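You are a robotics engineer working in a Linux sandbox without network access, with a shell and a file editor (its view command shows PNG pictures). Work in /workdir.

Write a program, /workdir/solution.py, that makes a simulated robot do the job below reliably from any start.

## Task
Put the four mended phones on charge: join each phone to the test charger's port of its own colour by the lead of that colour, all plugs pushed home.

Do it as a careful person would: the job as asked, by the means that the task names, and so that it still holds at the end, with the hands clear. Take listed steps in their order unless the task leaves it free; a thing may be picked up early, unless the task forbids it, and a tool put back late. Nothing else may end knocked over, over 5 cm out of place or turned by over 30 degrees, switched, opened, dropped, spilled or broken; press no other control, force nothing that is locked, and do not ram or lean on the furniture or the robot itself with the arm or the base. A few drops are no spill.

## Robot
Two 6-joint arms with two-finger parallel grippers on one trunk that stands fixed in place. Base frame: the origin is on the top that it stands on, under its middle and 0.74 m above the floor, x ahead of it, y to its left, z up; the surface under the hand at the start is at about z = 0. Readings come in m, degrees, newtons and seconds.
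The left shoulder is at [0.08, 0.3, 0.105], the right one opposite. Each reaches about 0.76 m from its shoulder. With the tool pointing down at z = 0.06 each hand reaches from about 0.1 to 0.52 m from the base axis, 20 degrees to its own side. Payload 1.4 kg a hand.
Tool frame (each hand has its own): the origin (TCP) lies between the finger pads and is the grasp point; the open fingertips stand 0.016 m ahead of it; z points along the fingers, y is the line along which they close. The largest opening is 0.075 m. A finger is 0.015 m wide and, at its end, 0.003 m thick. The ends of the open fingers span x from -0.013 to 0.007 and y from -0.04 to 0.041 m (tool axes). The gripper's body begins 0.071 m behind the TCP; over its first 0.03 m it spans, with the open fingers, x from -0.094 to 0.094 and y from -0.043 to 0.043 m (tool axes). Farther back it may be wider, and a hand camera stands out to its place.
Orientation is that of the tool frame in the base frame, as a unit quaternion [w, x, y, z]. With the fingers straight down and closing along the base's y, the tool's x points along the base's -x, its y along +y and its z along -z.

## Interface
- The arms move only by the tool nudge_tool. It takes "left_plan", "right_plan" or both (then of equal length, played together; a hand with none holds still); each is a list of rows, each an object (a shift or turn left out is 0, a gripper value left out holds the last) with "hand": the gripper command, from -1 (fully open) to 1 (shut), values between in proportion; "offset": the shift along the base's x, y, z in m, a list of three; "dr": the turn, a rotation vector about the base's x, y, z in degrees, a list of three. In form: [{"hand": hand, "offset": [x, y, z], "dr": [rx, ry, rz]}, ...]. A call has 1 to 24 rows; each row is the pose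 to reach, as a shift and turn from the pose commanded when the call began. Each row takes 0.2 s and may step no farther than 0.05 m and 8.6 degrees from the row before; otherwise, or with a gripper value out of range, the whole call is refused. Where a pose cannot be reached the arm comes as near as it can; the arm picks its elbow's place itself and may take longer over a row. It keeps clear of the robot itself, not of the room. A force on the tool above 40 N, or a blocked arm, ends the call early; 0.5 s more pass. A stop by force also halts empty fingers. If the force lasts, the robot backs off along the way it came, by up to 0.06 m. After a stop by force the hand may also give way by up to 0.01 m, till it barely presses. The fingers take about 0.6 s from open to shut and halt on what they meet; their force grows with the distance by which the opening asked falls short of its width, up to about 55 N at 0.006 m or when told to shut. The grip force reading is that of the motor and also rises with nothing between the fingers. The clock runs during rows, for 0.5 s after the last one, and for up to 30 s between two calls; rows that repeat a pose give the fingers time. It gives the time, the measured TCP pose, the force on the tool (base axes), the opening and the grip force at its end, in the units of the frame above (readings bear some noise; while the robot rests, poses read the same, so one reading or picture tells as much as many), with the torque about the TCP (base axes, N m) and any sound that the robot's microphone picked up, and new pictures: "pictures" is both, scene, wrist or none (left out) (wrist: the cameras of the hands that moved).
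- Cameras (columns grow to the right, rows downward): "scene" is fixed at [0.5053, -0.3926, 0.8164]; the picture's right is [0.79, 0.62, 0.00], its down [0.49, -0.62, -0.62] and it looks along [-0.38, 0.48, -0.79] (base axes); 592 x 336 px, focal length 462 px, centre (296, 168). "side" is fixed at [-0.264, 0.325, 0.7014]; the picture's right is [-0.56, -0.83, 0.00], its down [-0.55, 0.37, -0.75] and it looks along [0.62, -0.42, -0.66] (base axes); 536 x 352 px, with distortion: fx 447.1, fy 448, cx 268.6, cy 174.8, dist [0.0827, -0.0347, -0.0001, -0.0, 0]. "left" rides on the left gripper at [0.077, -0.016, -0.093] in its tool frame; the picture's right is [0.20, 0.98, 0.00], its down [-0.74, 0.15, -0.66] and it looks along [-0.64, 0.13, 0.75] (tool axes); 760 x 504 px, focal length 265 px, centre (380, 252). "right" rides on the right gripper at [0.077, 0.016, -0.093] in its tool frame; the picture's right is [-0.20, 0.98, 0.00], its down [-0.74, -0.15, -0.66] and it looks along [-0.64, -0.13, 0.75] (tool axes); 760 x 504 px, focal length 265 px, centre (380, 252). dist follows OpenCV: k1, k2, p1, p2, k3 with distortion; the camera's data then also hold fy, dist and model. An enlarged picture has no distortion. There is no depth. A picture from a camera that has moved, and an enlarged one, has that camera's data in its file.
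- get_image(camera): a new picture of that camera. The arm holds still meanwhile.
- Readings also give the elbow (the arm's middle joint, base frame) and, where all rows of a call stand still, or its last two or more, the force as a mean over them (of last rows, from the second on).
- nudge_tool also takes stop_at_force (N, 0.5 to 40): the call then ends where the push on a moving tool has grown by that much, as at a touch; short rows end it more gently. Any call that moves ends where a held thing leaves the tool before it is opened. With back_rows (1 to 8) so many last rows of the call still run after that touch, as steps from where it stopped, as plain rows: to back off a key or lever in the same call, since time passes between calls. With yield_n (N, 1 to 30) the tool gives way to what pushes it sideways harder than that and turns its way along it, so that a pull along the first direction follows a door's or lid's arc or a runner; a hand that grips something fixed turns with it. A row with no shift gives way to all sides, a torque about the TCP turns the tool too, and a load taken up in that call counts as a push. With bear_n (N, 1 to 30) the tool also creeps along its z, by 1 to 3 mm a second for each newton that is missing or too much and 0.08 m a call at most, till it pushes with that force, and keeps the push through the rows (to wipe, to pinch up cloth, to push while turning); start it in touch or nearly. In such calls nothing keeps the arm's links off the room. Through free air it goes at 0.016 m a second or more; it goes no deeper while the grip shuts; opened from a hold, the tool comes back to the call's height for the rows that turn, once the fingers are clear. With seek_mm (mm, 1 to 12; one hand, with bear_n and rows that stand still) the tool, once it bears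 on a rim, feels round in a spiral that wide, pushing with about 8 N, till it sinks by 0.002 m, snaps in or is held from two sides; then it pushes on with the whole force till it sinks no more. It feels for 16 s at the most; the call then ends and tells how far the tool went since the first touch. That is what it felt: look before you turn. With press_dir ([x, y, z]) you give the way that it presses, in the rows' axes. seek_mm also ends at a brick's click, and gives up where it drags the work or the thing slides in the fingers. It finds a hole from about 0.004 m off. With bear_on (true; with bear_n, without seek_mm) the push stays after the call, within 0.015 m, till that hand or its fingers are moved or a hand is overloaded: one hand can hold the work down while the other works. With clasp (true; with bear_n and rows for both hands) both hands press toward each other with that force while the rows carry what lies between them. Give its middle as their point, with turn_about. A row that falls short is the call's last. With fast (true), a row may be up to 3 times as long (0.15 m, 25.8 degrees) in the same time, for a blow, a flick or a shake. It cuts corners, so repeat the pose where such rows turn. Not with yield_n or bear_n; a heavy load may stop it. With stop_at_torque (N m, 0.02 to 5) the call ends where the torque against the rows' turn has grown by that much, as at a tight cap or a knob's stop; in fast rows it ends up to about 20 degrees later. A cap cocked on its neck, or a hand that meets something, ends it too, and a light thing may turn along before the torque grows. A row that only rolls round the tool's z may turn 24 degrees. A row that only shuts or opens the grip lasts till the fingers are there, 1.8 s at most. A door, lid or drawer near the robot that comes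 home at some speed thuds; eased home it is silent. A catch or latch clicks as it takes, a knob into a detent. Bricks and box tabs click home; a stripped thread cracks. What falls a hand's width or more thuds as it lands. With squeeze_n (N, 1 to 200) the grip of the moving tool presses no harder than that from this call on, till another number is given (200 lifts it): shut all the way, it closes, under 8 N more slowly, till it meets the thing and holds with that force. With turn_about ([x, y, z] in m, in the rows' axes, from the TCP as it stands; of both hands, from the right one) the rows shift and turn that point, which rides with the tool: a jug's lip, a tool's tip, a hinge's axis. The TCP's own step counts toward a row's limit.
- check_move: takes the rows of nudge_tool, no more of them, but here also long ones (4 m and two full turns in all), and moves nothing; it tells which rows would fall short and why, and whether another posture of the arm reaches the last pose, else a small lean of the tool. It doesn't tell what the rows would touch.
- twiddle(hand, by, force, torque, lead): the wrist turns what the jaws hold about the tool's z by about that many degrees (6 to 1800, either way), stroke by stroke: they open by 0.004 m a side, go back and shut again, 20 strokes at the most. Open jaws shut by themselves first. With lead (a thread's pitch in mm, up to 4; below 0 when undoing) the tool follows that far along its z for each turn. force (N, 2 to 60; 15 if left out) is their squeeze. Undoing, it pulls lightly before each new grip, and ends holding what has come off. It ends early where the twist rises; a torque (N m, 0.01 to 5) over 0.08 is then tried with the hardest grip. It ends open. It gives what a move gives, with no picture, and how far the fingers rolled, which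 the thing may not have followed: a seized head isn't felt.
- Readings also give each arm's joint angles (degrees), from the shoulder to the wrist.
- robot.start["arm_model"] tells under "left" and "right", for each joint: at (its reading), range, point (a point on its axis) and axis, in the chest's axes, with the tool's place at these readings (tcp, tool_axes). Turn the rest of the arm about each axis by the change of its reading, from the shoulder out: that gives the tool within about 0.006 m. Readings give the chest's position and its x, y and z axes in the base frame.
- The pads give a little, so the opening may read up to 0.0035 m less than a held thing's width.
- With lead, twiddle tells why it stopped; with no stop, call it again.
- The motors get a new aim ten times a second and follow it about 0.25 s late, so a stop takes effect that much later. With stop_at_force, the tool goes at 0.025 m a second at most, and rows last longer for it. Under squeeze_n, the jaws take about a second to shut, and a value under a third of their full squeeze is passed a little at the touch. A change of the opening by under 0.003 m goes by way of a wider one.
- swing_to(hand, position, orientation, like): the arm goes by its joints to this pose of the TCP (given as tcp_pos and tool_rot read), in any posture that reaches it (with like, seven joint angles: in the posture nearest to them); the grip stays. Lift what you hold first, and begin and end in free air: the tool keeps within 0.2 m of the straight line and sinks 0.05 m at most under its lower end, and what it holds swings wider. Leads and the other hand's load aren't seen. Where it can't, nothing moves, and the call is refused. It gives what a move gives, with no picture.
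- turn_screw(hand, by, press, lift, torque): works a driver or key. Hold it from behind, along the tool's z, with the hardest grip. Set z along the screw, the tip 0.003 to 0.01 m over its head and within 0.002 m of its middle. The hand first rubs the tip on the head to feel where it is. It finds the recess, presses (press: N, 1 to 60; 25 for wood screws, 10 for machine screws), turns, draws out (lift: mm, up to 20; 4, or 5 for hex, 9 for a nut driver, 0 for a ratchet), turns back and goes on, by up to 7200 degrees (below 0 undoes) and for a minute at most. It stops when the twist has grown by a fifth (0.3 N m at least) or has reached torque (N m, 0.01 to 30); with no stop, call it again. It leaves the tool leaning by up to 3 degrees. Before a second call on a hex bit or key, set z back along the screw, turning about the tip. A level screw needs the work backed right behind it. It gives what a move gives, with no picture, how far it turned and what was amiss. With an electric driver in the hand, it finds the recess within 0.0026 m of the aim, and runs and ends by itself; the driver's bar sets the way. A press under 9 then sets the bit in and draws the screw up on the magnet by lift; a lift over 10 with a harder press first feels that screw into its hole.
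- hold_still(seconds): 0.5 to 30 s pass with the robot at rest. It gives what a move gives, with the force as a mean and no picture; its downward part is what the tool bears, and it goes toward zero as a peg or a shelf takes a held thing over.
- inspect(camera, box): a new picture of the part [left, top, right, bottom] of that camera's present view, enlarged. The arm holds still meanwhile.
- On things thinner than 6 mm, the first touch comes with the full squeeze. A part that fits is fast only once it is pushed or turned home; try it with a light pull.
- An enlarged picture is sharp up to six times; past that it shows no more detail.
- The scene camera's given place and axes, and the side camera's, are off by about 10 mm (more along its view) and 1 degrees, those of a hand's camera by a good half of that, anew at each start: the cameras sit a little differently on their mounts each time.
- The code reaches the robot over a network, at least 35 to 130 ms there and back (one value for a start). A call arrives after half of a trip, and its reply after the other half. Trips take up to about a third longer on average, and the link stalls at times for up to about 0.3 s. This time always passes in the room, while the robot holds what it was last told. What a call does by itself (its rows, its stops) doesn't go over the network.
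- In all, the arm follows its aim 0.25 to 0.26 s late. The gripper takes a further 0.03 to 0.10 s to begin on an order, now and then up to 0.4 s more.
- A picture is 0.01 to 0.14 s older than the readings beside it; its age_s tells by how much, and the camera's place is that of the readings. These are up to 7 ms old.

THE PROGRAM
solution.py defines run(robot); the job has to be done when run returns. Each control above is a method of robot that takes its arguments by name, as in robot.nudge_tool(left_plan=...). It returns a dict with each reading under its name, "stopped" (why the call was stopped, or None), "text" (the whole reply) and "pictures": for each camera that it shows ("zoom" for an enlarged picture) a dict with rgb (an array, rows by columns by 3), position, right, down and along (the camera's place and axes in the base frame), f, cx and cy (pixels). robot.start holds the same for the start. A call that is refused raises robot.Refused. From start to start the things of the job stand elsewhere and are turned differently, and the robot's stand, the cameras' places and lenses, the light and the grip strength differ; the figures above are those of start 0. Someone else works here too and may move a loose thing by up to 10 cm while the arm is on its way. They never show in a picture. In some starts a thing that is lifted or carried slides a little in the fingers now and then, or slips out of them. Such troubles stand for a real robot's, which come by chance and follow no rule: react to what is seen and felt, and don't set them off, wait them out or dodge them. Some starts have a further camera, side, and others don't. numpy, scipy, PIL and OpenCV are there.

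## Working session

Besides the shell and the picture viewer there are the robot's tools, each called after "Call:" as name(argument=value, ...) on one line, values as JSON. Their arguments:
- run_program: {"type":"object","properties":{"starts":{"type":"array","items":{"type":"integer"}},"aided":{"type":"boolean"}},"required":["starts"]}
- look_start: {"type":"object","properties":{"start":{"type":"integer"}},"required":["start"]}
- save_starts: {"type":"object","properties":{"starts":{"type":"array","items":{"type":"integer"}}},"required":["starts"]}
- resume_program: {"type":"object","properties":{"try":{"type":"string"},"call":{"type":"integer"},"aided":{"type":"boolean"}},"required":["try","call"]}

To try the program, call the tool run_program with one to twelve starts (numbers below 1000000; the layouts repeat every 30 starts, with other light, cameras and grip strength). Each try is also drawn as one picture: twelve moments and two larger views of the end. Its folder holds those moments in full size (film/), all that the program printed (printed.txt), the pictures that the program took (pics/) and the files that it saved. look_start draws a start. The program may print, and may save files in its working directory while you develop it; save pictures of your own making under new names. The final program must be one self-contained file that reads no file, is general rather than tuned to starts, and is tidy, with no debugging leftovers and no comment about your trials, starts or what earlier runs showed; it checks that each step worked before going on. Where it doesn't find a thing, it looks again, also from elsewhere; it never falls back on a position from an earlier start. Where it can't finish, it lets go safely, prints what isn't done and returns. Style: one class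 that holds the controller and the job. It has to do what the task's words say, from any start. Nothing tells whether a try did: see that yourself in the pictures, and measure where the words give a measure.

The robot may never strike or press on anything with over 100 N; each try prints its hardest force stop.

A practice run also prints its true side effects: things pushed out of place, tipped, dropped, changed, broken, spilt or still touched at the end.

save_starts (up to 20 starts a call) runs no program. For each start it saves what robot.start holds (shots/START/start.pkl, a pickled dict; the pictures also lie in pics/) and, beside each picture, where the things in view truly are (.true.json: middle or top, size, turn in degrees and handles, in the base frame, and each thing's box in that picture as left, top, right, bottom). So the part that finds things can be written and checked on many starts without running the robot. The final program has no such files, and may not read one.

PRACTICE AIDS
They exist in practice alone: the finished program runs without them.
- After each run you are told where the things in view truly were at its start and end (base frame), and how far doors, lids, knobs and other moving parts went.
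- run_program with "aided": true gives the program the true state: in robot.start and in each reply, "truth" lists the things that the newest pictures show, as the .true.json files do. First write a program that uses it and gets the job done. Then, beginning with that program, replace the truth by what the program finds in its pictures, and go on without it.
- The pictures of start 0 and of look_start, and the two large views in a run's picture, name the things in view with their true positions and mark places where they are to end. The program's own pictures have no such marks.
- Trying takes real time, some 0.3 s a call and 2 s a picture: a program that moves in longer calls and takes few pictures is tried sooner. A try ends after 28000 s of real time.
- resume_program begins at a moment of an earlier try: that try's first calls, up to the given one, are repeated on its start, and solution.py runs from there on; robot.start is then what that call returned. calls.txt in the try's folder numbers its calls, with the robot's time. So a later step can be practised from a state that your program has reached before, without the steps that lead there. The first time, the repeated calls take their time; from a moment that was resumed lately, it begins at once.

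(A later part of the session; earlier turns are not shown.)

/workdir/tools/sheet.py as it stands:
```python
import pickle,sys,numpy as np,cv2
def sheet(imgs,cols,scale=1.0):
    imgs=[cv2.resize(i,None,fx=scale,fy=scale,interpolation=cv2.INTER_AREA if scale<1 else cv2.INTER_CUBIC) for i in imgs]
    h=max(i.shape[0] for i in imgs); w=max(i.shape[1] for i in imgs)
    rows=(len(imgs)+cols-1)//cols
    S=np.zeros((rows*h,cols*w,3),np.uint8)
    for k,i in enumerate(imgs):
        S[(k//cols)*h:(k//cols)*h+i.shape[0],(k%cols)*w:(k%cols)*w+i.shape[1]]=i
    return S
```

```bash
cd /workdir && cat src/e_plan.py src/z_dev.py scratch/e12.py
```

```text
    # ------------------------------------------------------------ choosing the next move

    def seat(self, name):
        """Pose of a plug that is pushed home."""
        return self.ports[name] @ frame([-BODY[name[1]][0] / 2, 0, 0])

    def takers(self, plug, tilt):
        """The hands that can grip a plug at this pose with their fingers leaning so."""
        key = tilt, plug.round(3).tobytes()
        if key not in self.reach:
            grip = plug @ grip_pose("wide", tilt)
            clear = tilt == TILT or self.depth(plug) > 0.045 - tilt / 1000
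            self.reach[key] = [hand for hand in HANDS
                               if clear and self.can_reach(hand, grip, raised(grip, TRAVEL_HEIGHT))]
        return self.reach[key]

    def grip_for(self, name, plug, place=None):
        """The hand and the tilt to take a plug from this pose to a place, or else into its port; None if there is none."""
        tilts = [TILT] if place is None else [TILT, TILT / 2, 0]
        place = frame([0.015, 0, 0]) @ self.seat(name) if place is None else place
        for tilt in tilts:
            hands = [hand for hand in self.takers(plug, tilt) if hand in self.takers(place, tilt)]
            if hands:
                return max(hands, key=lambda hand: self.arms[hand]["side"] * (plug[1, 3] + 2 * place[1, 3])), tilt
        return None

    def side_of(self, name):
        """Whether a plug lay to the left (1) or right (-1) of its partner at first; its cable is untwisted so."""
        wide, narrow = (self.plugs.get((name[0], kind)) for kind in KINDS)
        if name[0] not in self.sides and wide is not None and narrow is not None:
            self.sides[name[0]] = np.sign(apply(inv(wide), narrow[:3, 3])[1])
        return self.sides.get(name[0], 0) * (1 if name[1] == "narrow" else -1)

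    def depth(self, plug):
        """How far a plug lies from the row of ports."""
        return -apply(inv(self.row), plug[:3, 3])[0]

    def span(self, colour):
        """Plan view of a lead once it is plugged in."""
        if colour not in self.spans:
            self.spans[colour] = lead_shape(*(self.seat((colour, kind)) for kind in KINDS))
        return self.spans[colour]

    def is_opposite(self, colour, other):
        """Whether a lead's narrow plug lay on the side that faces away from the phone of the given other colour."""
        across = self.ports[other, "narrow"][1, 3] - self.ports[colour, "wide"][1, 3]
        return self.side_of((colour, "narrow")) * across < 0

    def is_crossed(self, colour):
        """Whether a lead's narrow plug has to be carried over its own cable, which then sweeps the table."""
        return self.is_opposite(colour, colour)

    def overlaps(self, upper, lower):
        """The places where one lead lies on another."""
        return [place for *pair, place in self.crossings if pair == [upper, lower]]

    def headroom(self, colour, name, plug):
        """How far a lead, once plugged in, stays from a plug at this pose, and from where its partner tows it."""
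        poses = [plug]
        if name[1] == "narrow" and partner_of(name) not in self.done and self.is_crossed(name[0]):
            poses.append(towed(plug, self.seat(partner_of(name)), self.side_of(name)))
        return min(outside(pose, self.span(colour)) for pose in poses) + 1.0 * (self.depth(plug) > SIDING - 0.02)

    def loose(self):
        return [colour for colour in COLOURS if self.ends(colour)]

    def ends(self, colour):
        """The loose plugs of a lead, as far as they are found: {name: pose}."""
        return {name: self.plugs[name] for name in product([colour], KINDS) if name in self.plugs}

    def shape(self, colour, ends=None):
        """Plan view of a loose lead, from its wide plug to its narrow one, as it lies or with its plugs elsewhere."""
        ends = ends or self.ends(colour)
        name = next(iter(ends))
        beside = ends[name] @ frame([0, -SPREAD * (self.side_of(name) or 1), 0])
        return lead_shape(*(self.seat(key) if key in self.done else ends.get(key, beside)
                            for key in product([colour], KINDS)))

    def way_to(self, name, place):
        """How much of a lead lies between one of its plugs and a place on it, from 0 to 1."""
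        shape = self.shape(name[0])
        share = np.linalg.norm(shape - place, axis=1).argmin() / (len(shape) - 1)
        return share if name[1] == "wide" else 1 - share

    def crowds(self, colour, name):
        """Whether a lead lies where the fingers have to come down for a plug, other than right beneath it."""
        plug = self.plugs[name]
        beneath = any(room_round(plug, place) < 0.015 for place in self.overlaps(name[0], colour))
        return colour != name[0] and not beneath and room_round(plug, self.cables[colour]) < BODY[name[1]][1] / 2 + 0.008

    def blocks(self, other, colour):
        """Whether another lead has to be laid aside before a lead is plugged in."""
        return bool(any(self.headroom(colour, *end) < 0.032 for end in self.ends(other).items())
                    or self.overlaps(other, colour) or self.crowds(other, next(iter(self.ends(colour)))))

    def lane(self, colour):
        """Plan view of a lead that is pushed straight back on to the siding."""
        back = SIDING - np.mean([self.depth(plug) for plug in self.ends(colour).values()])
        return self.shape(colour) - [max(back, 0.0), 0]

    def bother(self, colour):
        """How hard it is to lay a lead aside."""
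        others, lane = [other for other in self.loose() if other != colour], self.lane(colour)
        return (1.0 + 1.5 * any(self.overlaps(other, colour) for other in others)
                + 1.5 * any(cdist(lane, self.shape(other)).min() < 0.01 for other in others)
                + 1.0 * (not self.takers(level([*lane[0], 0.004], 0), TILT)))

    def lead_order(self):
        """The order of the loose leads that needs the fewest and the easiest moves out of the way."""
        colours = self.loose()
        bother = {colour: self.bother(colour) for colour in colours}
        blocking = [pair for pair in permutations(colours, 2) if self.blocks(*pair)]

        def cost(order):
            total = 0.0
            for k, colour in enumerate(order):
                total += bother[colour] * any((colour, other) in blocking for other in order[:k])
                total += 5.0 * self.is_crossed(colour) * sum(not self.is_opposite(colour, other) for other in order[:k])
                total += k * (20.0 * ((colour, "wide") in self.done) - 0.3 * self.setbacks[colour, "wide"])
            return total

        return min(permutations(colours), key=cost)

    def berths(self, colour):
        """The ways to lay the loose plugs of a lead side by side, facing the ports: each is {name: pose}."""
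        middle, sides = self.middle(), {name: self.side_of(name) for name in self.ends(colour)}
        return [{name: middle @ frame([-depth, (k + 2 * side) * SPREAD / 4, 0.004 - PORT_HEIGHT])
                 for name, side in sides.items()}
                for depth in (0.075, 0.11, 0.16, SIDING, SIDING + 0.02) for k in range(-14, 17)]

    def rate_berth(self, colour, berth, earlier, obstacles, is_next):
        """What speaks against a berth: the way there, the leads to be plugged in before it and those that lie about."""
        first, now, then = next(iter(berth)), self.shape(colour), self.shape(colour, berth)
        cost = (12.0 if is_next else 1.0) * (not self.grip_for(first, berth[first]))
        if partner_of(first) in self.done:
            cost += 12.0 * (gap(berth[first], self.seat(partner_of(first)))[0] > TETHER)
        for name, place in berth.items():
            way = place[:2, 3] - self.plugs[name][:2, 3]
            cost += np.abs(way) @ [2.0, 5.0] + 8.0 * (not self.grip_for(name, place, place))
            cost += sum(np.interp(self.headroom(other, name, place), [0.034, 0.036, 0.08], [weight, 0.8, 0])
                        for other, weight in earlier.items())
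        for points, weight in obstacles:
            cost += np.interp(cdist(then, points).min(), [0.008, 0.04], [weight, 0])
            cost += np.interp(cdist((now + then) / 2, points).min(), [0.004, 0.02], [weight / 3, 0])
        return cost

    def lay_aside(self, colour, order, aside):
        """The best move that takes a lead out of the way: (cost, name of the plug to carry, berth), or None."""
        ahead = order[:order.index(colour)]
        earlier = {other: 10.0 if other not in ahead[1:] else 3.0 for other in COLOURS
                   if other in ahead or (other, "narrow") in self.done}
        obstacles = [(np.array([[0.03, 0.0]] + [arm["chain"]["points"][0, :2] for arm in self.arms.values()]), 0.7)]
        for other in set(order) - {colour}:
            weight = 4.0 if other in ahead or self.overlaps(colour, other) else 2.0
            obstacles += [(np.vstack([self.shape(other), self.cables[other]]), weight)]
            obstacles += [(self.lane(other), 1.5)] * (other in aside)
        crossings = [place for other in order for place in self.overlaps(colour, other)]
        handicaps = {name: self.setbacks[name] + 5.0 * any(self.crowds(other, name) for other in COLOURS)
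                     + 6.0 * min([self.way_to(name, place) for place in crossings], default=0.0)
                     for name in self.ends(colour)}
        moves = []
        for berth in self.berths(colour):
            cost = self.rate_berth(colour, berth, earlier, obstacles, aside == order[:1])
            for name, place in berth.items():
                way = gap(place, self.plugs[name])[0]
                if way > 0.025 and self.grip_for(name, self.plugs[name], place):
                    moves.append((cost + handicaps[name] - min(way, 0.1), name, berth))
        return min(moves, key=lambda move: move[0], default=None)

    def unhook(self, colours):
        """Where two leads each lie on the other: the move that undoes their front crossing, or None.

        The plug of the one that is on top there goes back over it, into the loop of the other.
        """
        choices = [(self.way_to(name, place) + min(self.way_to(key, place) for key in self.ends(lower)), name, lower)
                   for upper, lower in permutations(colours, 2) for place in self.overlaps(upper, lower)
                   for name in self.ends(upper)]
        _, name, lower = min(choices)
        shape = self.shape(lower)
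        place = level([*(shape[4] + shape[-5]) / 2, 0.004], heading(self.plugs[name]))
        return (name, {name: place}) if self.grip_for(name, self.plugs[name], place) else None

    def next_move(self):
        """The next move: (name of a plug, berth for its lead or None to plug it in)."""
        order = self.lead_order()
        name = next(iter(self.ends(order[0])))
        movable = [colour for colour in order if self.shifts[colour] < (9 if colour == name[0] else 5)]
        aside = [colour for colour in movable if colour != name[0] and self.blocks(colour, name[0])]
        if not aside and name[0] in movable and not self.grip_for(name, self.plugs[name]):
            aside = [name[0]]
        for upper in movable * 2:
            if upper not in aside and any(self.overlaps(upper, lower) for lower in aside):
                aside.append(upper)
        free = [colour for colour in aside if not any(self.overlaps(upper, colour) for upper in aside)]
        self.note("PLAN", order, aside, free)
        if aside and not free:
            move = self.unhook(aside)
            if move:
                return move
        moves = [move for move in (self.lay_aside(colour, order, aside) for colour in free or aside) if move]
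        self.note("  costs", [(round(move[0], 1), move[1]) for move in moves])
        return min(moves, key=lambda move: move[0])[1:] if moves else (name, None)

    # ------------------------------------------------------------ the job

    def make(self, name, berth):
        """Plug a plug in, or take it to its lead's berth; where that fails, the plug goes back to where it lay."""
        place, partner = berth and berth[name], partner_of(name)
        grip = self.grip_for(name, self.plugs[name], place)
        self.note("MOVE", grip and grip[0] + str(int(grip[1])), name, fmt(self.plugs[name]), "->", place is not None and fmt(place))
        try:
            if not grip:
                raise Trouble("no hand can reach the plug")
            self.pick(grip[0], name, grip[1])
            if berth:
                lag = berth[partner][:3, 3] - self.plugs[partner][:3, 3] if partner in berth else np.zeros(3)
                self.put_down(place, unit(lag) * GIVE * (np.linalg.norm(lag) > 0.025))
                self.shifts[name[0]] += 1
            else:
                self.insert()
            self.setbacks[name] = 0
        except Trouble as trouble:
            self.note("TROUBLE", trouble)
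            self.setbacks[name] += 1
            self.put_back()
        self.scores.clear()
        self.traced.clear()

    def put_back(self):
        """Lay a held plug back where it was picked up, or just let go if it is no longer held properly."""
        if self.held:
            try:
                self.check_grip()
                self.put_down(self.plugs[self.held["name"]])
            except Trouble:
                if self.held:
                    self.let_go()

    def choose(self):
        """The next move, once the plugs that it depends on have been seen afresh; None if no loose plug is found."""
        for _ in range(14):
            self.find_missing()
            if not self.plugs:
                return None
            name, berth = self.next_move()
            opening = name[1] == "wide" and not berth
            stale = [key for key in (self.plugs if opening else self.ends(name[0])) if key not in self.scores]
            if stale:
                self.look_for(min(stale, key=lambda key: self.arms[self.looker(self.plugs[key][1, 3])]["parked"]))
            elif (opening or berth) and name[0] not in self.traced and len(self.loose()) > 1:
                self.trace(name[0])
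            else:
                break
        return (name, berth) if name in self.plugs else None

    def work(self):
        """Look, choose a move and make it, till all plugs are in."""
        for _ in range(self.MOVES):
            if len(self.done) == len(self.ports):
                self.check_ports()
                if len(self.done) == len(self.ports):
                    return
            move = self.choose()
            if move is None or self.setbacks[move[0]] > 2:
                return
            self.make(*move)
            self.checkpoint()
            for name in (move[0], partner_of(move[0])):
                if name in self.plugs and name not in self.scores:
                    self.look_for(name)

    MOVES = 20

    def checkpoint(self):
        pass


import pickle, time, traceback, copy, os
np.set_printoptions(precision=2, suppress=True, linewidth=170)
LOG=open('log.txt','w'); print(os.getcwd(),file=LOG)
class Link:
    def __init__(self, robot): self._r=robot; self.n=0; self.start=robot.start; self.Refused=robot.Refused; self.truth={}
    def __getattr__(self, name):
        f=getattr(self._r,name)
        def g(**k):
            self.n+=1
            r=f(**k)
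            for l in r.get('text','').split('\n'):
                if 'heard' in l: print(f"[{r.get('clock',0):.0f}|{self.n}] HEARD",l,file=LOG,flush=True)
            if r.get('truth'):
                t=r['truth']; t=t['things'] if isinstance(t,dict) else t
                self.truth={x['name']:x for x in t}
            return r
        return g
class Dev(PhoneCharging):
    def __init__(self, robot, resume=None):
        robot=Link(robot); self.pics=[]; self.marks={}
        if resume:
            n,st=pickle.load(open(f'/workdir/runs/{resume[0]}/dev.pkl','rb'))['marks'][resume[1]]
            self.__dict__.update(st); self.robot=robot; robot.n=n
        else: super().__init__(robot)
    def note(self, *w): print(f"[{self.reading['clock']:.0f}|{self.robot.n}]", *w, file=LOG, flush=True)
    def look(self, *a, **k):
        pic = super().look(*a, **k)
        d={k: v for k, v in pic.items() if k!='rgb'}; d.update(mount=self.arms[pic['hand']]['mount'].copy(), clock=self.reading['clock'], n=self.robot.n, truth=self.robot.truth, width=self.reading[pic['hand']+'_grip_width'], held=copy.deepcopy(self.held))
        self.pics.append(d)
        return pic
    def state(self):
        st={k: v for k, v in self.__dict__.items() if k not in ('robot', 'pics', 'marks')}
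        st['reading']={k:v for k,v in st['reading'].items() if k!='pictures'}
        return copy.deepcopy(st)
    def mark(self, name):
        self.marks[name]=(self.robot.n,self.state()); self.note('MARK',name,self.robot.n)
    def checkpoint(self):
        self.mark(f'm{len(self.marks)}'); self.dump()
    def dump(self):
        pickle.dump(dict(pics=self.pics, state=self.state(), marks=self.marks), open('dev.pkl', 'wb'))
def fmt(T): return f"{T[:3,3]*1e3} {np.degrees(rotvec(T[:3,:3]))}"
RESUME=None
def run(robot):
    job = Dev(robot, RESUME)
    try: experiment(job)
    except Exception as e: traceback.print_exc(file=LOG); LOG.flush(); print('EXC',repr(e)[:80])
    job.dump()
def tr(job,colour,cam='scene',box=None):
    if cam: job.robot.inspect(camera=cam,box=box) if box else job.robot.get_image(camera=cam)
    out=[]
    for k in (f'narrow {colour} plug',f'wide {colour} plug'):
        t=job.robot.truth.get(k); out.append(t and f"{(np.array(t['centre'])*1e3).astype(int)} yaw {t.get('yaw',0)+90:.0f} tilt {t.get('tilt')} z {t.get('foot_top_z')}")
    job.note('   TRUE',*out)
def experiment(job):
    if not RESUME: job.survey(); job.mark('survey')
    job.work()
    job.mark('end')
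    for h in HANDS:
        if not job.arms[h]['parked']: job.park(h)
    print('done',len(job.done))
```

```bash
cd /workdir && cat src/b_vision.py src/a_plan.py | head -430
```

```text
# ---------------------------------------------------------------- pictures

def rays(pic, pixels):
    """Unit rays, in the camera's frame, through pixels."""
    flat = (np.atleast_2d(pixels) + 0.5 - [pic["cx"], pic["cy"]]) / pic["f"]
    return unit(np.c_[flat, np.ones(len(flat))])


def project(pic, points):
    points = np.asarray(points)
    return points[..., :2] / np.maximum(points[..., 2:], 1e-3) * pic["f"] + [pic["cx"] - 0.5, pic["cy"] - 0.5]


def sample(image, pixels):
    where = [pixels[..., 1], pixels[..., 0]]
    if image.ndim == 2:
        return map_coordinates(image, where, order=1, mode="nearest")
    return np.stack([map_coordinates(image[..., c], where, order=1, mode="nearest") for c in range(3)], -1)


def in_picture(pic, pixels, margin=3):
    height, width = pic["rgb"].shape[:2]
    u, v = pixels[..., 0], pixels[..., 1]
    return (u > margin) & (v > margin) & (u < width - 1 - margin) & (v < height - 1 - margin)


def smooth(pic):
    if "smooth" not in pic:
        pic["smooth"] = cv2.GaussianBlur(pic["rgb"].astype(np.float32), (0, 0), 0.7)
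    return pic["smooth"]


def likeness(rgb, colour):
    """How much of a colour each pixel shows: about 1 on a lead, below 0.5 on wood and greys."""
    r, g, b = rgb[..., 0], rgb[..., 1], rgb[..., 2]
    top = np.maximum(rgb.max(-1), 25)
    if colour == "red":
        return (r - np.maximum(g, b)) / top / 0.55 - 0.22
    if colour == "green":
        return (g - np.maximum(r, b)) / top / 0.55 + 0.15
    if colour == "blue":
        return (np.minimum(b - r, 2.2 * (b - g))) / top / 0.7
    return (np.minimum(r, g) - b) / top / 0.32 - 0.9


def colour_map(pic, colour):
    if colour not in pic:
        pic[colour] = likeness(smooth(pic), colour)
    return pic[colour]


def finger_mask(pic):
    """Dark grey pixels."""
    rgb = smooth(pic)
    top = rgb.max(-1)
    return (top < 115) & (top - rgb.min(-1) < 8 + 0.27 * top)


def find_slots(pic):
    """Dark four-sided holes in coloured faces: a list of (colour, middle pixel, area in px)."""
    found = []
    grey = smooth(pic).mean(-1)
    for colour in COLOURS:
        mask = (colour_map(pic, colour) > 0.55).astype(np.uint8)
        outlines, tree = cv2.findContours(mask, cv2.RETR_CCOMP, cv2.CHAIN_APPROX_NONE)
        for outline, links in zip(outlines, tree[0] if outlines else []):
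            area = cv2.contourArea(outline)
            if links[3] < 0 or area < 60 or area < 0.8 * cv2.contourArea(cv2.convexHull(outline)):
                continue
            middle = outline[:, 0].mean(0)
            if sample(grey, middle[None])[0] < 110:
                found.append((colour, middle, area))
    return found


def slot_outline(kind):
    """Points along the middle of a port's rim, and their outward normals, in the port's frame."""
    points, normals = [], []
    half = SLOT[kind] / 2
    for axis, count in ((1, 20), (0, 8)):
        for sign in (-1, 1):
            for along in np.linspace(-1, 1, count) * (half[1 - axis] - 0.0007):
                point, normal = np.zeros(3), np.zeros(3)
                point[1 + axis], point[2 - axis], normal[1 + axis] = sign * half[axis], along, sign
                points.append(point)
                normals.append(normal)
    return np.array(points), np.array(normals)


def rim_points(pic, colour, kind, port, reach):
    """Where the bright rim shows, within reach (m) of where a port pose puts it.

    Gives the model points, the pixels found for them and the rim's normals in the picture.
    """
    points, normals = slot_outline(kind)
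    steps = np.linspace(-reach, reach, 41)

    def across(offsets):
        return project(pic, apply(port, points[:, None] + offsets[..., None] * normals[:, None]))

    white = smooth(pic).min(-1)
    side = max(1.1 * RIM, 3.0 * port[2, 3] / pic["f"])
    inner, outer = across(steps[None] - side), across(steps[None] + side)
    ridge = sample(white, across(steps[None])) - np.maximum(sample(white, inner), sample(white, outer))
    hole, face = sample(smooth(pic), inner), sample(colour_map(pic, colour), outer)
    ridge[(face < 0.45) | (hole.max(-1) > 150) | (likeness(hole, colour) > face - 0.25)] = 0
    best = ridge.argmax(1)
    fine = steps[best][:, None] + np.linspace(-side, side, 21)
    profile = sample(white, across(fine))
    floor = np.maximum(profile[:, 0], profile[:, -1])[:, None]
    weight = np.maximum(profile - floor - 0.25 * (profile.max(1, keepdims=True) - floor), 0)
    offsets = (weight * fine).sum(1, keepdims=True) / (weight.sum(1, keepdims=True) + 1e-9)
    pixels = across(offsets)[:, 0]
    tangent = unit(project(pic, apply(port, points + 1e-4 * np.cross(normals, [1, 0, 0])))
                   - project(pic, apply(port, points)))
    strength = ridge.max(1)
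    good = (strength > max(8, 0.3 * np.percentile(strength, 90))) & (weight.sum(1) > 0) & in_picture(pic, pixels)
    return points[good], pixels[good], np.c_[-tangent[:, 1], tangent[:, 0]][good]


def moved(pose, change):
    """The pose shifted by change[:3] and turned about its origin by change[3:], both in its own axes."""
    return pose @ frame(change[:3], rot(change[3:]))


def fit_port(pic, colour, kind, guess, spread, turn=1.0, reach=0.002):
    """Pose of a port in the camera's frame (x into the port), or None.

    The guess is trusted to spread (m) along the line of sight and to turn (deg).
    """
    sight = guess[:3, :3].T @ unit(guess[:3, 3])
    change = np.zeros(6)
    for reach in (reach, reach / 2, 0.0005):
        points, pixels, normals = rim_points(pic, colour, kind, moved(guess, change), reach)
        if len(points) < 12:
            return None

        def misfit(x):
            off = ((project(pic, apply(moved(guess, x), points)) - pixels) * normals).sum(1)
            pull = np.r_[x[:3] / 0.01, x[:3] @ sight / spread, x[3:] / np.radians(turn)]
            return np.r_[np.sign(off) * np.sqrt(np.log1p((off / 0.7) ** 2)), pull]

        change = least_squares(misfit, change, x_scale=[0.001] * 3 + [0.01] * 3, method="lm").x
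    pose = moved(guess, change)
    good = np.abs(((project(pic, apply(pose, points)) - pixels) * normals).sum(1)) < 1.2
    ends = np.abs(points[:, 1]) > SLOT[kind][0] / 2 - 1e-6
    if (good & ends).sum() < 3 or (good & ~ends).sum() < 8:
        return None
    return {"pose": pose, "share": good.sum() / 56, "points": points[good], "pixels": pixels[good],
            "normals": normals[good]}


def other_colours(pic, colour):
    return np.any([colour_map(pic, other) > 0.6 for other in COLOURS if other != colour], 0)


def outline_points(pic, colour, cut):
    """Sub-pixel edge points of a colour's patches, with their outward normals."""
    if (colour, cut) not in pic:
        mask = (colour_map(pic, colour) > cut).astype(np.uint8)
        points, normals = [np.zeros((0, 2))], [np.zeros((0, 2))]
        lag, stride = (4, 3) if pic["f"] > 600 else (2, 1)
        for outline in cv2.findContours(mask, cv2.RETR_LIST, cv2.CHAIN_APPROX_NONE)[0]:
            if len(outline) > 20:
                chain = outline[:, 0].astype(float)
                tangent = unit(np.roll(chain, -lag, 0) - np.roll(chain, lag, 0))
                points.append(chain[::stride])
                normals.append(np.c_[-tangent[:, 1], tangent[:, 0]][::stride])
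        points, normals = np.vstack(points), np.vstack(normals)
        steps = np.arange(-lag + 0.5, lag + 1.01, 0.5)
        profile = sample(smooth(pic), points[:, None] + steps[:, None] * normals[:, None])
        chroma = profile - 0.75 * profile.mean(-1, keepdims=True)
        jump = unit(chroma[:, -1] - chroma[:, 0])
        slope = np.maximum((np.diff(chroma, axis=1) * jump[:, None]).sum(-1), 0) ** 2
        points = points + normals * ((slope * (steps[1:] - 0.25)).sum(1) / (slope.sum(1) + 1e-9))[:, None]
        keep = in_picture(pic, points)
        pic[colour, cut] = points[keep], normals[keep]
    return pic[colour, cut]


def outline_distance(directions, plug, kind):
    """How far rays pass outside a plug body's outline, m; below 0 inside."""
    along = unit(plug[:3, 3])
    right = unit(np.cross([0, 1, 0], along))
    view = np.array([right, np.cross(along, right), along])
    corners = apply(plug, CORNERS * (BODY[kind] / 2 - BODY_RADIUS)) @ view.T
    directions = directions @ view.T
    flat = corners[:, :2] / corners[:, 2:]
    first = cv2.convexHull((flat * 1000).astype(np.float32), returnPoints=False).ravel()
    second = np.roll(first, -1)
    edge = flat[second] - flat[first]
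    offset = (directions[:, :2] / directions[:, 2:])[:, None] - flat[first]
    share = np.clip((offset * edge).sum(2) / (edge * edge).sum(1), 0, 1)
    distance = np.linalg.norm(offset - share[..., None] * edge, axis=2)
    nearest, rows = distance.argmin(1), np.arange(len(directions))
    inside = (edge[:, 0] * offset[..., 1] - edge[:, 1] * offset[..., 0] > 0).all(1)
    share = share[rows, nearest]
    depth = (1 - share) * corners[first[nearest], 2] + share * corners[second[nearest], 2]
    return np.where(inside, -1, 1) * distance[rows, nearest] * depth - BODY_RADIUS


def body_outline(pic, plug, kind, tip=False):
    """A plug body's outline in the picture, as a polygon; on request with its metal tip."""
    ball = unit(np.array([[a, b, c] for a in range(-2, 3) for b in range(-2, 3) for c in range(-2, 3)], float))
    surface = ((CORNERS * (BODY[kind] / 2 - BODY_RADIUS))[:, None] + BODY_RADIUS * ball).reshape(-1, 3)
    if tip:
        surface = np.vstack([surface, apply(nose_of(kind), CORNERS * np.r_[0.001, SLOT[kind] / 2])])
    return cv2.convexHull(project(pic, apply(plug, surface)).astype(np.float32))[:, 0]


def fit_plug(pic, colour, kind, guess, spread, **options):
    """The best of the fits of a plug's outline; its top may mirror the room and look pale."""
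    best = None
    for cut in CUTS[colour]:
        fit = fit_outline(pic, colour, kind, guess, np.array(spread), cut, **options)
        if fit and (not best or fit["share"] > 1.05 * best["share"]):
            best = fit
    return best


def fit_outline(pic, colour, kind, guess, spread, cut, gate=0.003, hidden=None, ends_only=False):
    """Pose of a plug in the camera's frame from its outline, or None.

    spread: how far the guess may be off along (m) and about (deg) the plug's own axes.
    hidden: a mask of things in front, whose edges are not the plug's.
    ends_only: go by its front and rear edge alone, as the fingers cover its sides.
    """
    points, normals = outline_points(pic, colour, cut)
    near = rays(pic, points) @ unit(guess[:3, 3]) > np.cos((0.016 + gate) / np.linalg.norm(guess[:3, 3]))
    if hidden is not None:
        near &= sample(hidden.astype(np.float32), points + 4 * normals) < 0.5
    if ends_only:
        across = unit(np.diff(project(pic, apply(guess, [[0, 0, 0], [0, 0.001, 0]])), axis=0)[0])
        near &= np.abs(normals @ across) < 0.3
    points, normals = points[near], normals[near]
    if len(points) < 20:
        return None
    sight, beside = rays(pic, points), rays(pic, points + normals)
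    pixel = np.linalg.norm(beside - sight, axis=1) * np.linalg.norm(guess[:3, 3])
    spread = np.r_[spread[:3], np.radians(spread[3:])]
    finest = max(0.00012, 0.45 * np.median(pixel))
    change = np.zeros(6)
    for gate in np.geomspace(gate, 3 * finest, 5):
        pose = moved(guess, change)
        distance = outline_distance(sight, pose, kind)
        use = (np.abs(distance) < gate) & (outline_distance(beside, pose, kind) - distance > 0.8 * pixel)
        if use.sum() < 14:
            return None

        def misfit(x):
            off = outline_distance(sight[use], moved(guess, x), kind) / (gate / 3)
            return np.r_[np.sign(off) * np.sqrt(np.log1p(off ** 2) * 60 / max(use.sum(), 60)), x / spread]

        change = least_squares(misfit, change, x_scale=[0.001] * 3 + [0.05] * 3, method="lm", max_nfev=60).x
    pose = moved(guess, change)
    good = use & (np.abs(outline_distance(sight, pose, kind)) < 1.5 * finest)
    length = cv2.arcLength(body_outline(pic, pose, kind), True)
    return {"pose": pose, "share": good.sum() * (3.3 if pic["f"] > 600 else 1.1) / length, "pixels": points[good]}


def match_plug(pic, colour, place, turns, kinds, slack=0.007, hidden=None):
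    """The plug that best explains a coloured patch near a place: (score, kind, pose in the camera's frame).

    turns: the axes, in the camera's frame, that the plug may have.
    """
    cell, half = 0.0005, 48
    reach = half + int(slack / cell)
    along = unit(place)
    right = unit(np.cross([0, 1, 0], along))
    view = np.array([right, np.cross(along, right)])
    grid = np.arange(-reach, reach + 1) * cell
    pixels = project(pic, place + grid[None, :, None] * view[0] + grid[:, None, None] * view[1])
    patch = np.clip((sample(colour_map(pic, colour), pixels) - CUTS[colour][0]) * 5, -1, 1) * in_picture(pic, pixels)
    if hidden is not None:
        patch *= 1 - sample(hidden.astype(np.float32), pixels)
    best = (-1.0, None, None)
    for kind in kinds:
        for axes in turns:
            def flat(points):
                return np.round((np.asarray(points) @ axes.T @ view.T / cell + half) * 16).astype(np.int32)

            hull = cv2.convexHull(flat(CORNERS * (BODY[kind] / 2 - BODY_RADIUS)))
            tail = flat([[-BODY[kind][0] / 2 - 0.001, 0, 0], [-BODY[kind][0] / 2 - 0.008, 0, 0]])
            mould = np.zeros((2 * half + 1,) * 2, np.float32)
            cv2.polylines(mould, [hull], True, -1, int(2 * (BODY_RADIUS + 0.003) / cell), shift=4)
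            cv2.polylines(mould, [tail], False, 0, int(0.008 / cell), shift=4)
            cv2.polylines(mould, [tail], False, 2, int(0.003 / cell), shift=4)
            cv2.polylines(mould, [hull], True, 1, int(2 * BODY_RADIUS / cell), shift=4)
            cv2.fillConvexPoly(mould, hull, 1, shift=4)
            scores = cv2.matchTemplate(patch.astype(np.float32), mould, cv2.TM_CCORR) / np.abs(mould).sum()
            _, score, _, corner = cv2.minMaxLoc(scores)
            if score > best[0]:
                best = (score, kind, frame(place + (np.array(corner) - reach + half) * cell @ view, axes))
    return best


def cells_of(points):
    """Indices into TABLE of points on the table."""
    return tuple(np.round((np.asarray(points) - TABLE[0, 0, :2]) / 0.001).astype(int).T[::-1])


def table_view(pic, hidden):
    """Which cells of the table a picture shows, and for each colour those that have it."""
    points = apply(inv(pic["pose"]), TABLE)
    pixels = project(pic, points)
    seen = in_picture(pic, pixels) & (points[..., 2] > 0.03)
    seen &= np.linalg.norm(TABLE - pic["pose"][:3, 3], axis=-1) < 1.8 * pic["pose"][2, 3]
    seen[seen] = sample(hidden.astype(np.float32), pixels[seen]) < 0.5
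    masks = {colour: np.zeros(seen.shape, np.uint8) for colour in COLOURS}
    for colour, mask in masks.items():
        mask[seen] = sample(colour_map(pic, colour), pixels[seen]) > 0.5
    return seen, masks


def broad(mask, size):
    """The parts of a mask that are at least so many cells wide."""
    disc = cv2.getStructuringElement(cv2.MORPH_ELLIPSE, (size, size))
    return cv2.morphologyEx(mask.astype(np.uint8), cv2.MORPH_OPEN, disc)


def thick_patches(mask):
    """Places on the table where a colour's mask is broader than a cable."""
    count, labels, stats, _ = cv2.connectedComponentsWithStats(broad(mask, 7))
    places = []
    for k in range(1, count):
        if 60 < stats[k, 4] < 2500:
            cells = TABLE[labels == k]
            long = np.linalg.svd(cells - cells.mean(0), full_matrices=False)[2][0]
            ends = (-0.012, 0, 0.012) if stats[k, 4] > 700 else (0,)
            places += [cells.mean(0) + long * end for end in ends]
    return places


def find_crossings(masks):
    """Where one cable is cut in two by another that lies on it: a list of (upper colour, lower colour, place)."""
    found = []
    for lower, mask in masks.items():
        count, labels, stats, _ = cv2.connectedComponentsWithStats(mask)
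        pieces = [np.argwhere(labels == k) for k in range(1, count) if 15 < stats[k, 4] < 4000]
        for first, second in combinations(pieces, 2):
            distances = cdist(first, second)
            a, b = np.unravel_index(distances.argmin(), distances.shape)
            line = tuple(np.linspace(first[a], second[b], 15).round().astype(int).T)
            found += [(upper, lower, TABLE[line].mean(0)[:2]) for upper in masks
                      if upper != lower and distances[a, b] < 22 and masks[upper][line].mean() > 0.3]
    return found


def match_port(pic, colour, kind, guess, cover, reach=0.004):
    """A partly hidden port, sought in the plane of its face: (pose, length of rim seen in m), or None.

    cover: the outline, in the picture, of the plug in front of it.
    """
    cell = 0.0001
    half = np.round(SLOT[kind] / 2 / cell).astype(int)
    side, span = int(round(RIM / cell)) + 1, int(reach / cell)
    y, z = np.meshgrid(*[np.arange(-n - span - side, n + span + side + 1) * cell for n in half])
    pixels = project(pic, apply(guess, np.stack([0 * y, y, z], -1)))
    mask = np.zeros(pic["rgb"].shape[:2], np.uint8)
    cv2.fillConvexPoly(mask, np.round(cover).astype(np.int32), 1)
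    clear = sample(cv2.dilate(mask, np.ones((7, 7), np.uint8)), pixels) == 0
    rgb = sample(smooth(pic), pixels)
    white, top, face = np.log(rgb.min(-1) + 12), rgb.max(-1), likeness(rgb, colour)
    total = 0
    for axis in (0, 1):
        for sign in (-1, 1):
            def beside(image, way):
                return np.roll(image, -way * sign * side, 1 - axis)

            ridge = np.clip((white - np.maximum(beside(white, 1), beside(white, -1))) / 0.5, 0, 1)
            ridge *= clear & (beside(face, 1) > 0.4) & ((beside(top, -1) < 0.8 * beside(top, 1)) | ~beside(clear, -1))
            line = np.zeros(2 * (half[::-1] + side) + 1, np.float32)
            index = [slice(side, -side)] * 2
            index[1 - axis] = side + half[axis] * (1 + sign)
            line[tuple(index)] = cell * (1 if axis else 2)
            total = total + cv2.matchTemplate(ridge.astype(np.float32), line, cv2.TM_CCORR)
    if total.max() < 0.002:
        return None
    weight = np.maximum(total - 0.93 * total.max(), 0)
    labels = cv2.connectedComponents((weight > 0).astype(np.uint8))[1]
    weight *= labels == labels.flat[total.argmax()]
    shift = (np.indices(total.shape) * weight).sum((1, 2)) / weight.sum() - span
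    return guess @ frame([0, shift[1] * cell, shift[0] * cell]), total.max()


# ---------------------------------------------------------------- the leads on the table

def partner_of(name):
    return name[0], KINDS[name[1] == "wide"]


def lead_shape(first, second):
    """Plan view of a lead between two plug poses: points from the middle of one plug to that of the other."""
    ends = [pose[:2, 3] - 0.02 * pose[:2, 0] for pose in (first, second)]
    t, reach = np.linspace(0, 1, 36)[:, None], np.arange(0.02, 0.25, 0.005)[:, None, None]
    curves = ((1 - t) ** 3 * ends[0] + 3 * t * (1 - t) ** 2 * (ends[0] - reach * first[:2, 0])
              + 3 * t ** 2 * (1 - t) * (ends[1] - reach * second[:2, 0]) + t ** 3 * ends[1])
    lengths = np.linalg.norm(np.diff(curves, axis=1), axis=2).sum(1)
    return np.vstack([first[:2, 3], curves[np.abs(lengths - CABLE_LENGTH).argmin()], second[:2, 3]])


def outside(plug, shape):
    """How far a plug lies outside the loop of a lead, m; below 0 inside."""
    return -cv2.pointPolygonTest(shape.astype(np.float32), tuple(plug[:2, 3]), True)


def room_round(plug, points, along=(-0.014, -0.006, 0.002)):
    """Distance from places on a plug's axis, by default where the fingers come down, to the nearest of some points."""
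    axis = plug[:2, 3] + np.array(along)[:, None] * plug[:2, 0]
    return np.linalg.norm(axis[:, None] - points, axis=2).min(initial=1.0)


def towed(plug, partner, side):
    """About where a loose plug ends up when its partner, on whose given side it lies, is taken to a pose."""
    offset = apply(inv(partner), plug[:3, 3])
    offset[1] = side * max(side * offset[1], 0.09)
    offset[0] += 0.04
    offset[:2] *= min(1.0, TETHER / np.linalg.norm(offset[:2]))
    return level(apply(partner, offset), heading(partner) + side * 0.6)
```

```bash
cd /workdir && ls runs | tail -20 && cat tools/mv.py tools/sm.py tools/ov.py tools/ed.py && ls runs/028_start47 runs/028_start47/pics | head -60 && cat runs/028_start47/log.txt | tail -40; cat scratch/e13.py
```

```text
026_start21
026_start26
026_start27
026_start3
026_start4
026_start6
026_start7
027_start30
027_start32
027_start34
027_start40
027_start42
027_start43
027_start47
027_start49
027_start50
027_start55
027_start56
027_start57
028_start47
#!/usr/bin/env python3
"""compact move list: mv.py RUN [starts]"""
import sys,glob,re
for f in sorted(glob.glob(f'/workdir/runs/{sys.argv[1]}_start*/log.txt'),key=lambda f:int(f.split('start')[1].split('/')[0])):
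    s=f.split('start')[1].split('/')[0]
    if len(sys.argv)>2 and s not in sys.argv[2:]: continue
    out=[]
    for l in open(f):
        w=l.split()
        if len(w)<2: continue
        n=w[0].strip('[]').split('|')[-1]
        if w[1]=='MOVE':
            v=[[float(x) for x in g.split()] for g in re.findall(r'\[([^\]|]*)\]',l.split(']',1)[1])]
            out.append(f"\n  {n} {w[2][0]}{'' if w[2][-2:]=='25' else w[2].lstrip('leftright')}:{w[3][2].upper()}{w[4][1]}({v[0][0]:.0f},{v[0][1]:.0f},{v[1][2]:.0f})"+(f">({v[2][0]:.0f},{v[2][1]:.0f},{v[3][2]:.0f})" if len(v)>2 else ''))
        elif w[1]=='TRY': out.append('IN' if 'True' in l else 'miss')
        elif w[1] in('TROUBLE','SEND','LOST','NOTE'): out.append(f'!{n} '+' '.join(w[2:])[:60])
        elif 'Error' in l or 'Trouble:' in l: out.append('\n  '+l.strip()[:150])
    print('==',s,' '.join(out).replace('\n  ',' | ') if len(sys.argv)<=2 else ' '.join(out))
#!/usr/bin/env python3
"""sm.py cols scale RUN:n,n,n RUN:n ... : pictures at or before call numbers (upright)"""
exec(open('/workdir/tools/dev.py').read())
ims=[]
for a in sys.argv[3:]:
    r,ns=a.split(':'); D=load(r)
    for n in ns.split(','):
        n=max(p['n'] for p in D['pics'] if p['n']<=int(n))
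        p=get(D,n); im=bgr(p,min(1.6,150/p['rgb'].mean()))[::-1,::-1].copy(); cv2.putText(im,f'{r}:{n}',(5,28),0,1,(255,255,255),2); ims.append(im)
save(ims,int(sys.argv[1]),float(sys.argv[2]))
#!/usr/bin/env python3
"""ov.py cols scale RUN:n,n,.. : top views merged from the overlook pictures taken just before each call number"""
import os
exec(open('/workdir/tools/dev.py').read())
def top(D,pics,sc=int(os.environ.get("SC",1000))):
    st=D['state']; c=np.mean([p[:3,3] for p in st['ports'].values()],0)
    y,x=np.meshgrid(c[1]+0.31-np.arange(int(0.62*sc))/sc, c[0]+0.02-np.arange(int(0.30*sc))/sc)
    P=np.stack([x,y,0*x+0.004],-1); out=np.zeros(x.shape+(3,),np.uint8); best=np.full(x.shape,1e9)
    for p in pics:
        L=apply(inv(p['pose']),P); u=project(p,L); ok=in_picture(p,u)&(L[...,2]>0.02)
        rgb=sample(p['rgb'].astype(np.float32),u); d=np.linalg.norm(P-p['pose'][:3,3],axis=-1)+1e3*(sample(finger_mask(p).astype(np.float32),u)>0.5)
        sel=ok&(d<best); out[sel]=rgb[sel][:,::-1]; best[sel]=d[sel]
    return out
ims=[]
for a in sys.argv[3:]:
    r,ns=a.split(':'); D=load(r)
    for n in ns.split(','):
        pics=[]
        for p in [p for p in D['pics'] if p['n']<=int(n)][::-1]:
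            if p['f']<400: pics.append(get(D,p['n']))
            elif pics: break
        im=top(D,pics); cv2.putText(im,f'{r}:{n}',(5,25),0,0.8,(255,255,255),2); ims.append(im)
save(ims,int(sys.argv[1]),float(sys.argv[2]))
def sub(p,*pairs):
    p='/workdir/src/'+p; s=open(p).read()
    for a,b in pairs:
        assert s.count(a)==1,(p,a,s.count(a)); s=s.replace(a,b)
    open(p,'w').write(s)
def block(p,a,b,new):
    p='/workdir/src/'+p; s=open(p).read(); i=s.index(a); j=s.index(b,i+1) if b else len(s); open(p,'w').write(s[:i]+new+s[j:])
runs/028_start47:
calls.txt
dev.pkl
film
film.png
log.txt
pics
printed.txt
solution.py

runs/028_start47/pics:
479_zoom.json
479_zoom.png
482_zoom.json
482_zoom.png
484_zoom.json
484_zoom.png
486_zoom.json
486_zoom.png
488_zoom.json
488_zoom.png
490_zoom.json
490_zoom.png
492_zoom.json
492_zoom.png
496_zoom.json
496_zoom.png
498_zoom.json
498_zoom.png
500_zoom.json
500_zoom.png
502_zoom.json
502_zoom.png
504_zoom.json
504_zoom.png
506_zoom.json
506_zoom.png
508_zoom.json
508_zoom.png
510_zoom.json
510_zoom.png
512_zoom.json
512_zoom.png
516_zoom.json
516_zoom.png
518_zoom.json
518_zoom.png
520_zoom.json
520_zoom.png
522_zoom.json
522_zoom.png
524_zoom.json
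524_zoom.png
526_zoom.json
526_zoom.png
530_zoom.json
530_zoom.png
532_zoom.json
532_zoom.png
535_zoom.json
[850|457] load [1. 0. 0.] 9 [18.27 -0.16  1.27] [ 0.19 -2.18 -0.52] ([338.0, -48.0, 6.0], -103.0, 90)
[852|459] load [1. 0. 0.] 13 [19.17 -0.69  1.73] [ 0.12 -2.4  -0.64] ([338.0, -48.0, 6.0], -103.0, 90)
[853|461] load [1. 0. 0.] 0 [13.92  1.79 -0.8 ] [ 0.07 -1.56  0.1 ] ([338.0, -48.0, 6.0], -103.0, 90)
[859|465] TOP ('yellow', 'narrow') ([338.0, -48.0, 6.0], -103.0, 90)
[862|467]   close 0.31 (np.float64(0.46), '[361.3  -27.59  42.5 ] [ -4.69  18.2  -11.36]') 0.26 0.00 0.46
[862|467] nofit
[865|469] around ([353.0, 90.0, 4.0], -38.0, 90)
[867|471] shut 0.0 ([353.0, 90.0, 4.0], -38.0, 90)
[868|473] load [0. 1. 0.] 3 [13.   12.35  1.08] [ 2.44 -1.36  0.58] ([353.0, 90.0, 4.0], -38.0, 90)
[869|475] load [0. 1. 0.] 0 [12.75  4.62 -0.25] [ 0.97 -1.17  0.04] ([353.0, 90.0, 4.0], -38.0, 90)
[875|479] TOP ('blue', 'narrow') ([353.0, 90.0, 4.0], -38.0, 90)
[878|481]   close 0.3 (np.float64(0.37), '[361.11 -28.04  42.9 ] [ 2.6  19.13  4.6 ]') 0.27 0.00 0.37
[878|481] nofit
[882|483] around ([353.0, 90.0, 4.0], -38.0, 90)
[883|485] shut 0.0 ([353.0, 90.0, 4.0], -38.0, 90)
[884|487] load [0. 1. 0.] 6 [10.53 34.05  4.77] [ 6.67 -1.48  1.5 ] ([353.0, 90.0, 4.0], -38.0, 90)
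[886|489] load [0. 1. 0.] 0 [ 8.16 11.05 -0.86] [ 1.94 -0.87  0.02] ([353.0, 90.0, 4.0], -38.0, 90)
[892|493] TOP ('blue', 'narrow') ([353.0, 90.0, 4.0], -38.0, 90)
[894|495]   close 0.3 (np.float64(0.38), '[360.77 -27.2   43.98] [ 2.12 19.52  3.28]') 0.26 0.33 0.38
[894|495] nofit
[898|497] around ([353.0, 90.0, 4.0], -38.0, 90)
[899|499] shut 0.0001 ([353.0, 90.0, 4.0], -38.0, 90)
[900|501] load [0. 1. 0.] 9 [12.55 52.53 10.97] [11.28 -1.74  2.59] ([353.0, 90.0, 4.0], -38.0, 90)
[902|503] load [0. 1. 0.] 0 [10.41  7.63  1.01] [ 2.2  -0.55 -0.66] ([353.0, 90.0, 4.0], -38.0, 90)
[908|507] TOP ('blue', 'narrow') ([353.0, 90.0, 4.0], -38.0, 90)
[910|509]   close 0.3 (np.float64(0.37), '[361.48 -27.41  43.66] [ 3.3  18.99  5.7 ]') 0.24 0.33 0.37
[910|509] nofit
[914|511] around ([353.0, 90.0, 4.0], -38.0, 90)
[916|513] shut 0.0001 ([353.0, 90.0, 4.0], -38.0, 90)
[917|515] load [0. 1. 0.] 13 [ 6.78 81.34 15.5 ] [15.76 -1.83  6.16] ([353.0, 90.0, 4.0], -38.0, 90)
[919|517] load [0. 1. 0.] 0 [ 6.78 12.1  -1.76] [ 1.92 -0.05  0.96] ([353.0, 90.0, 4.0], -38.0, 90)
[924|521] TOP ('blue', 'narrow') ([353.0, 90.0, 4.0], -38.0, 90)
[930|524]   close 0.59 (np.float64(0.5), '[367.22 317.84  33.07] [-1.49  0.18 -1.29]') 0.50 0.50 0.41
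[934|526] around ([373.0, 325.0, 31.0], -90.0, 90)
[935|528] shut 0.0112 ([373.0, 324.0, 31.0], -89.0, 91)
[937|530] load [-1.  0.  0.] 4 [ 5.03  0.81 -2.46] [ 0.15  1.01 -0.04] ([373.0, 324.0, 31.0], -89.0, 91)
[938|532] load [-1.  0.  0.] 7 [ 2.82  1.07 -3.16] [ 0.15  1.5  -0.26] ([373.0, 324.0, 31.0], -89.0, 91)
[939|534] load [-1.  0.  0.] 10 [-0.32  1.08 -3.56] [ 0.17  2.06 -0.18] ([371.0, 324.0, 31.0], -89.0, 90)
[940|536] load [-1.  0.  0.] 13 [-74.68  -2.58 -26.21] [-0.77 17.33  0.14] ([295.0, 320.0, 10.0], -89.0, 80)
[942|538] load [-1.  0.  0.] 16 [-85.12  -3.16 -26.09] [-0.91 19.59  0.15] ([287.0, 320.0, 11.0], -89.0, 79)
RESUME=('027_start47','end')
def truth_of(job,name):
    t=job.robot.truth.get(f'{name[1]} {name[0]} plug'); return t and (np.round(np.array(t['centre'])*1e3,1).tolist(),t.get('yaw'),t.get('tilt'))
def top(job,name):
    seat=job.seat(name); hand=HANDS[int(seat[1,3]<0.0)]
    job.travel(hand,frame([seat[0,3]+0.03,seat[1,3],0.085],hand_axes(0,0)),grip=-1)
    job.look_at(hand,seat[:3,3],6); job.note('TOP',name,truth_of(job,name))
def grab(job,name,hand):
    kind=name[1]; arm=job.arms[hand]; plug=job.seat(name); grip=grip_pose(kind)
    job.travel(hand, frame([0, 0, 0.03]) @ plug @ grip, grip=1 - 2 * (BODY[kind][1] + 0.013) / FULL_OPENING)
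    try: plug=job.measure_plug(hand,name,plug,4.5,0.012)
    except Trouble: job.note('nofit')
    plug=frame(plug[:3,3],job.seat(name)[:3,:3])
    job.go(hand, frame([0, 0, 0.012]) @ plug @ grip, plug @ grip, step=0.004, learn=False)
    job.look_at(hand,plug[:3,3],4.5); job.note('around',truth_of(job,name))
    job.send(hand,[arm['aim']]*3,grip=1); job.look_at(hand,plug[:3,3],4.5); job.note('shut',job.reading[hand+'_grip_width'],truth_of(job,name))
    job.held={'hand':hand,'name':name,'pose':inv(grip)}
def load(job,force,steps):
    hand,name=job.held['hand'],job.held['name']; arm=job.arms[hand]
    pose,jac=forward(arm['chain'],arm['q'],True); lever=pose[:3,:3]@(job.held['pose']@nose_of(name[1]))[:3,3]
    give=jac.T@np.r_[force,np.cross(lever,force)]/STIFFNESS; a0=arm['aim'].copy()
    for s in steps:
        job.send(hand,[(arm['aim']+a0+give*s)/2,a0+give*s,a0+give*s]); job.look_at(hand,job.nose()[:3,3],4.5); job.note('load',force,s,fmt(inv(job.ports[name])@job.nose()),truth_of(job,name))
def experiment(job):
    for name in sorted(job.ports,key=lambda n:-job.ports[n][1,3]): top(job,name)
    name=('yellow','narrow'); grab(job,name,'right'); load(job,np.array([1.,0,0]),(5,9,13,0)); job.let_go(); top(job,name)
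    name=('blue','narrow')
    for F in (3,6,9,13):
        grab(job,name,'right'); load(job,np.array([0,1.,0]),(F,0)); job.let_go(); top(job,name)
    name=('green','narrow'); grab(job,name,'left'); load(job,np.array([-1.,0,0]),(4,7,10,13,16))
```

```bash
cd /workdir && head -22 runs/028_start47/log.txt | cut -c1-200; python3 tools/sm.py 4 0.5 028_start47:432,434,436,438,440,442,444,446 2>&1 | tail -3; cat tools/dev.py | head -40
```

```text
/workdir/runs/028_start47
[820|432] TOP ('green', 'narrow') ([373.0, 325.0, 31.0], -90.0, 90)
[822|434] TOP ('red', 'narrow') ([373.0, 237.0, 31.0], -90.0, 90)
[824|436] TOP ('red', 'wide') ([373.0, 164.0, 31.0], -90.0, 90)
[826|438] TOP ('green', 'wide') ([373.0, 128.0, 31.0], -90.0, 90)
[828|440] TOP ('yellow', 'wide') ([373.0, 92.0, 31.0], -90.0, 90)
[830|442] TOP ('blue', 'wide') ([373.0, 56.0, 31.0], -90.0, 90)
[838|445] TOP ('blue', 'narrow') ([353.0, 90.0, 4.0], -38.0, 90)
[840|447] TOP ('yellow', 'narrow') ([338.0, -48.0, 6.0], -103.0, 90)
[842|449]   close 0.27 (np.float64(0.38), '[ 364.52 -115.38   39.37] [ 4.46 17.85  7.51]') 0.29 0.00 0.38
[842|449] nofit
[847|451] around ([338.0, -48.0, 6.0], -103.0, 90)
[848|453] shut 0.0001 ([338.0, -48.0, 6.0], -103.0, 90)
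[849|455] load [1. 0. 0.] 5 [16.53  0.49  0.67] [ 0.18 -1.91 -0.29] ([338.0, -48.0, 6.0], -103.0, 90)
[850|457] load [1. 0. 0.] 9 [18.27 -0.16  1.27] [ 0.19 -2.18 -0.52] ([338.0, -48.0, 6.0], -103.0, 90)
[852|459] load [1. 0. 0.] 13 [19.17 -0.69  1.73] [ 0.12 -2.4  -0.64] ([338.0, -48.0, 6.0], -103.0, 90)
[853|461] load [1. 0. 0.] 0 [13.92  1.79 -0.8 ] [ 0.07 -1.56  0.1 ] ([338.0, -48.0, 6.0], -103.0, 90)
[859|465] TOP ('yellow', 'narrow') ([338.0, -48.0, 6.0], -103.0, 90)
[862|467]   close 0.31 (np.float64(0.46), '[361.3  -27.59  42.5 ] [ -4.69  18.2  -11.36]') 0.26 0.00 0.46
[862|467] nofit
[865|469] around ([353.0, 90.0, 4.0], -38.0, 90)
[867|471] shut 0.0 ([353.0, 90.0, 4.0], -38.0, 90)
import sys,pickle,time,json,glob; sys.path.insert(0,'/workdir/tools')
from sheet import *
exec(''.join(open(_f).read() for _f in sorted(glob.glob('/workdir/src/[a-y]_*.py'))))
np.set_printoptions(precision=2,suppress=True,linewidth=170)
def fmt(T): return f"{T[:3,3]*1e3} {np.degrees(rotvec(T[:3,:3]))}"
def load(run):
    d='/workdir/runs/'+(run if 'start' in run else run.replace('_','_start'))
    D=pickle.load(open(d+'/dev.pkl','rb'))
    files=[f for f in sorted(glob.glob(d+'/pics/*.png'),key=lambda f:int(f.split('/')[-1].split('_')[0])) if not f.split('/')[-1].startswith('000') and 'scene' not in f and 'side' not in f]
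    files=files[len(files)-len(D['pics']):]
    for p,f in zip(D['pics'],files): p['file']=f
    D['dir']=d
    return D
def get(D,n):
    p=dict([p for p in D['pics'] if p['n']==n][0]); p['rgb']=cv2.imread(p['file'])[...,::-1].copy(); return p
def bgr(p,gain=1.0): return np.clip(p['rgb'][...,::-1]*gain,0,255).astype(np.uint8).copy()
def poly(img,pts,col=(255,255,255),closed=True): cv2.polylines(img,[(np.asarray(pts)*16).astype(np.int32)],closed,col,1,cv2.LINE_AA,4)
def dots(img,pts,col=(0,255,255)):
    for u in pts: cv2.circle(img,tuple((u*16).astype(int)),16,col,-1,cv2.LINE_AA,4)
def crop(img,u,h=120):
    u=np.asarray(u).astype(int); P=cv2.copyMakeBorder(img,h,h,h,h,0); return P[u[1]:u[1]+2*h,u[0]:u[0]+2*h]
def save(ims,cols=4,scale=1.0,name='a'): cv2.imwrite(f'/workdir/scratch/{name}.png',sheet(ims,cols,scale))
```

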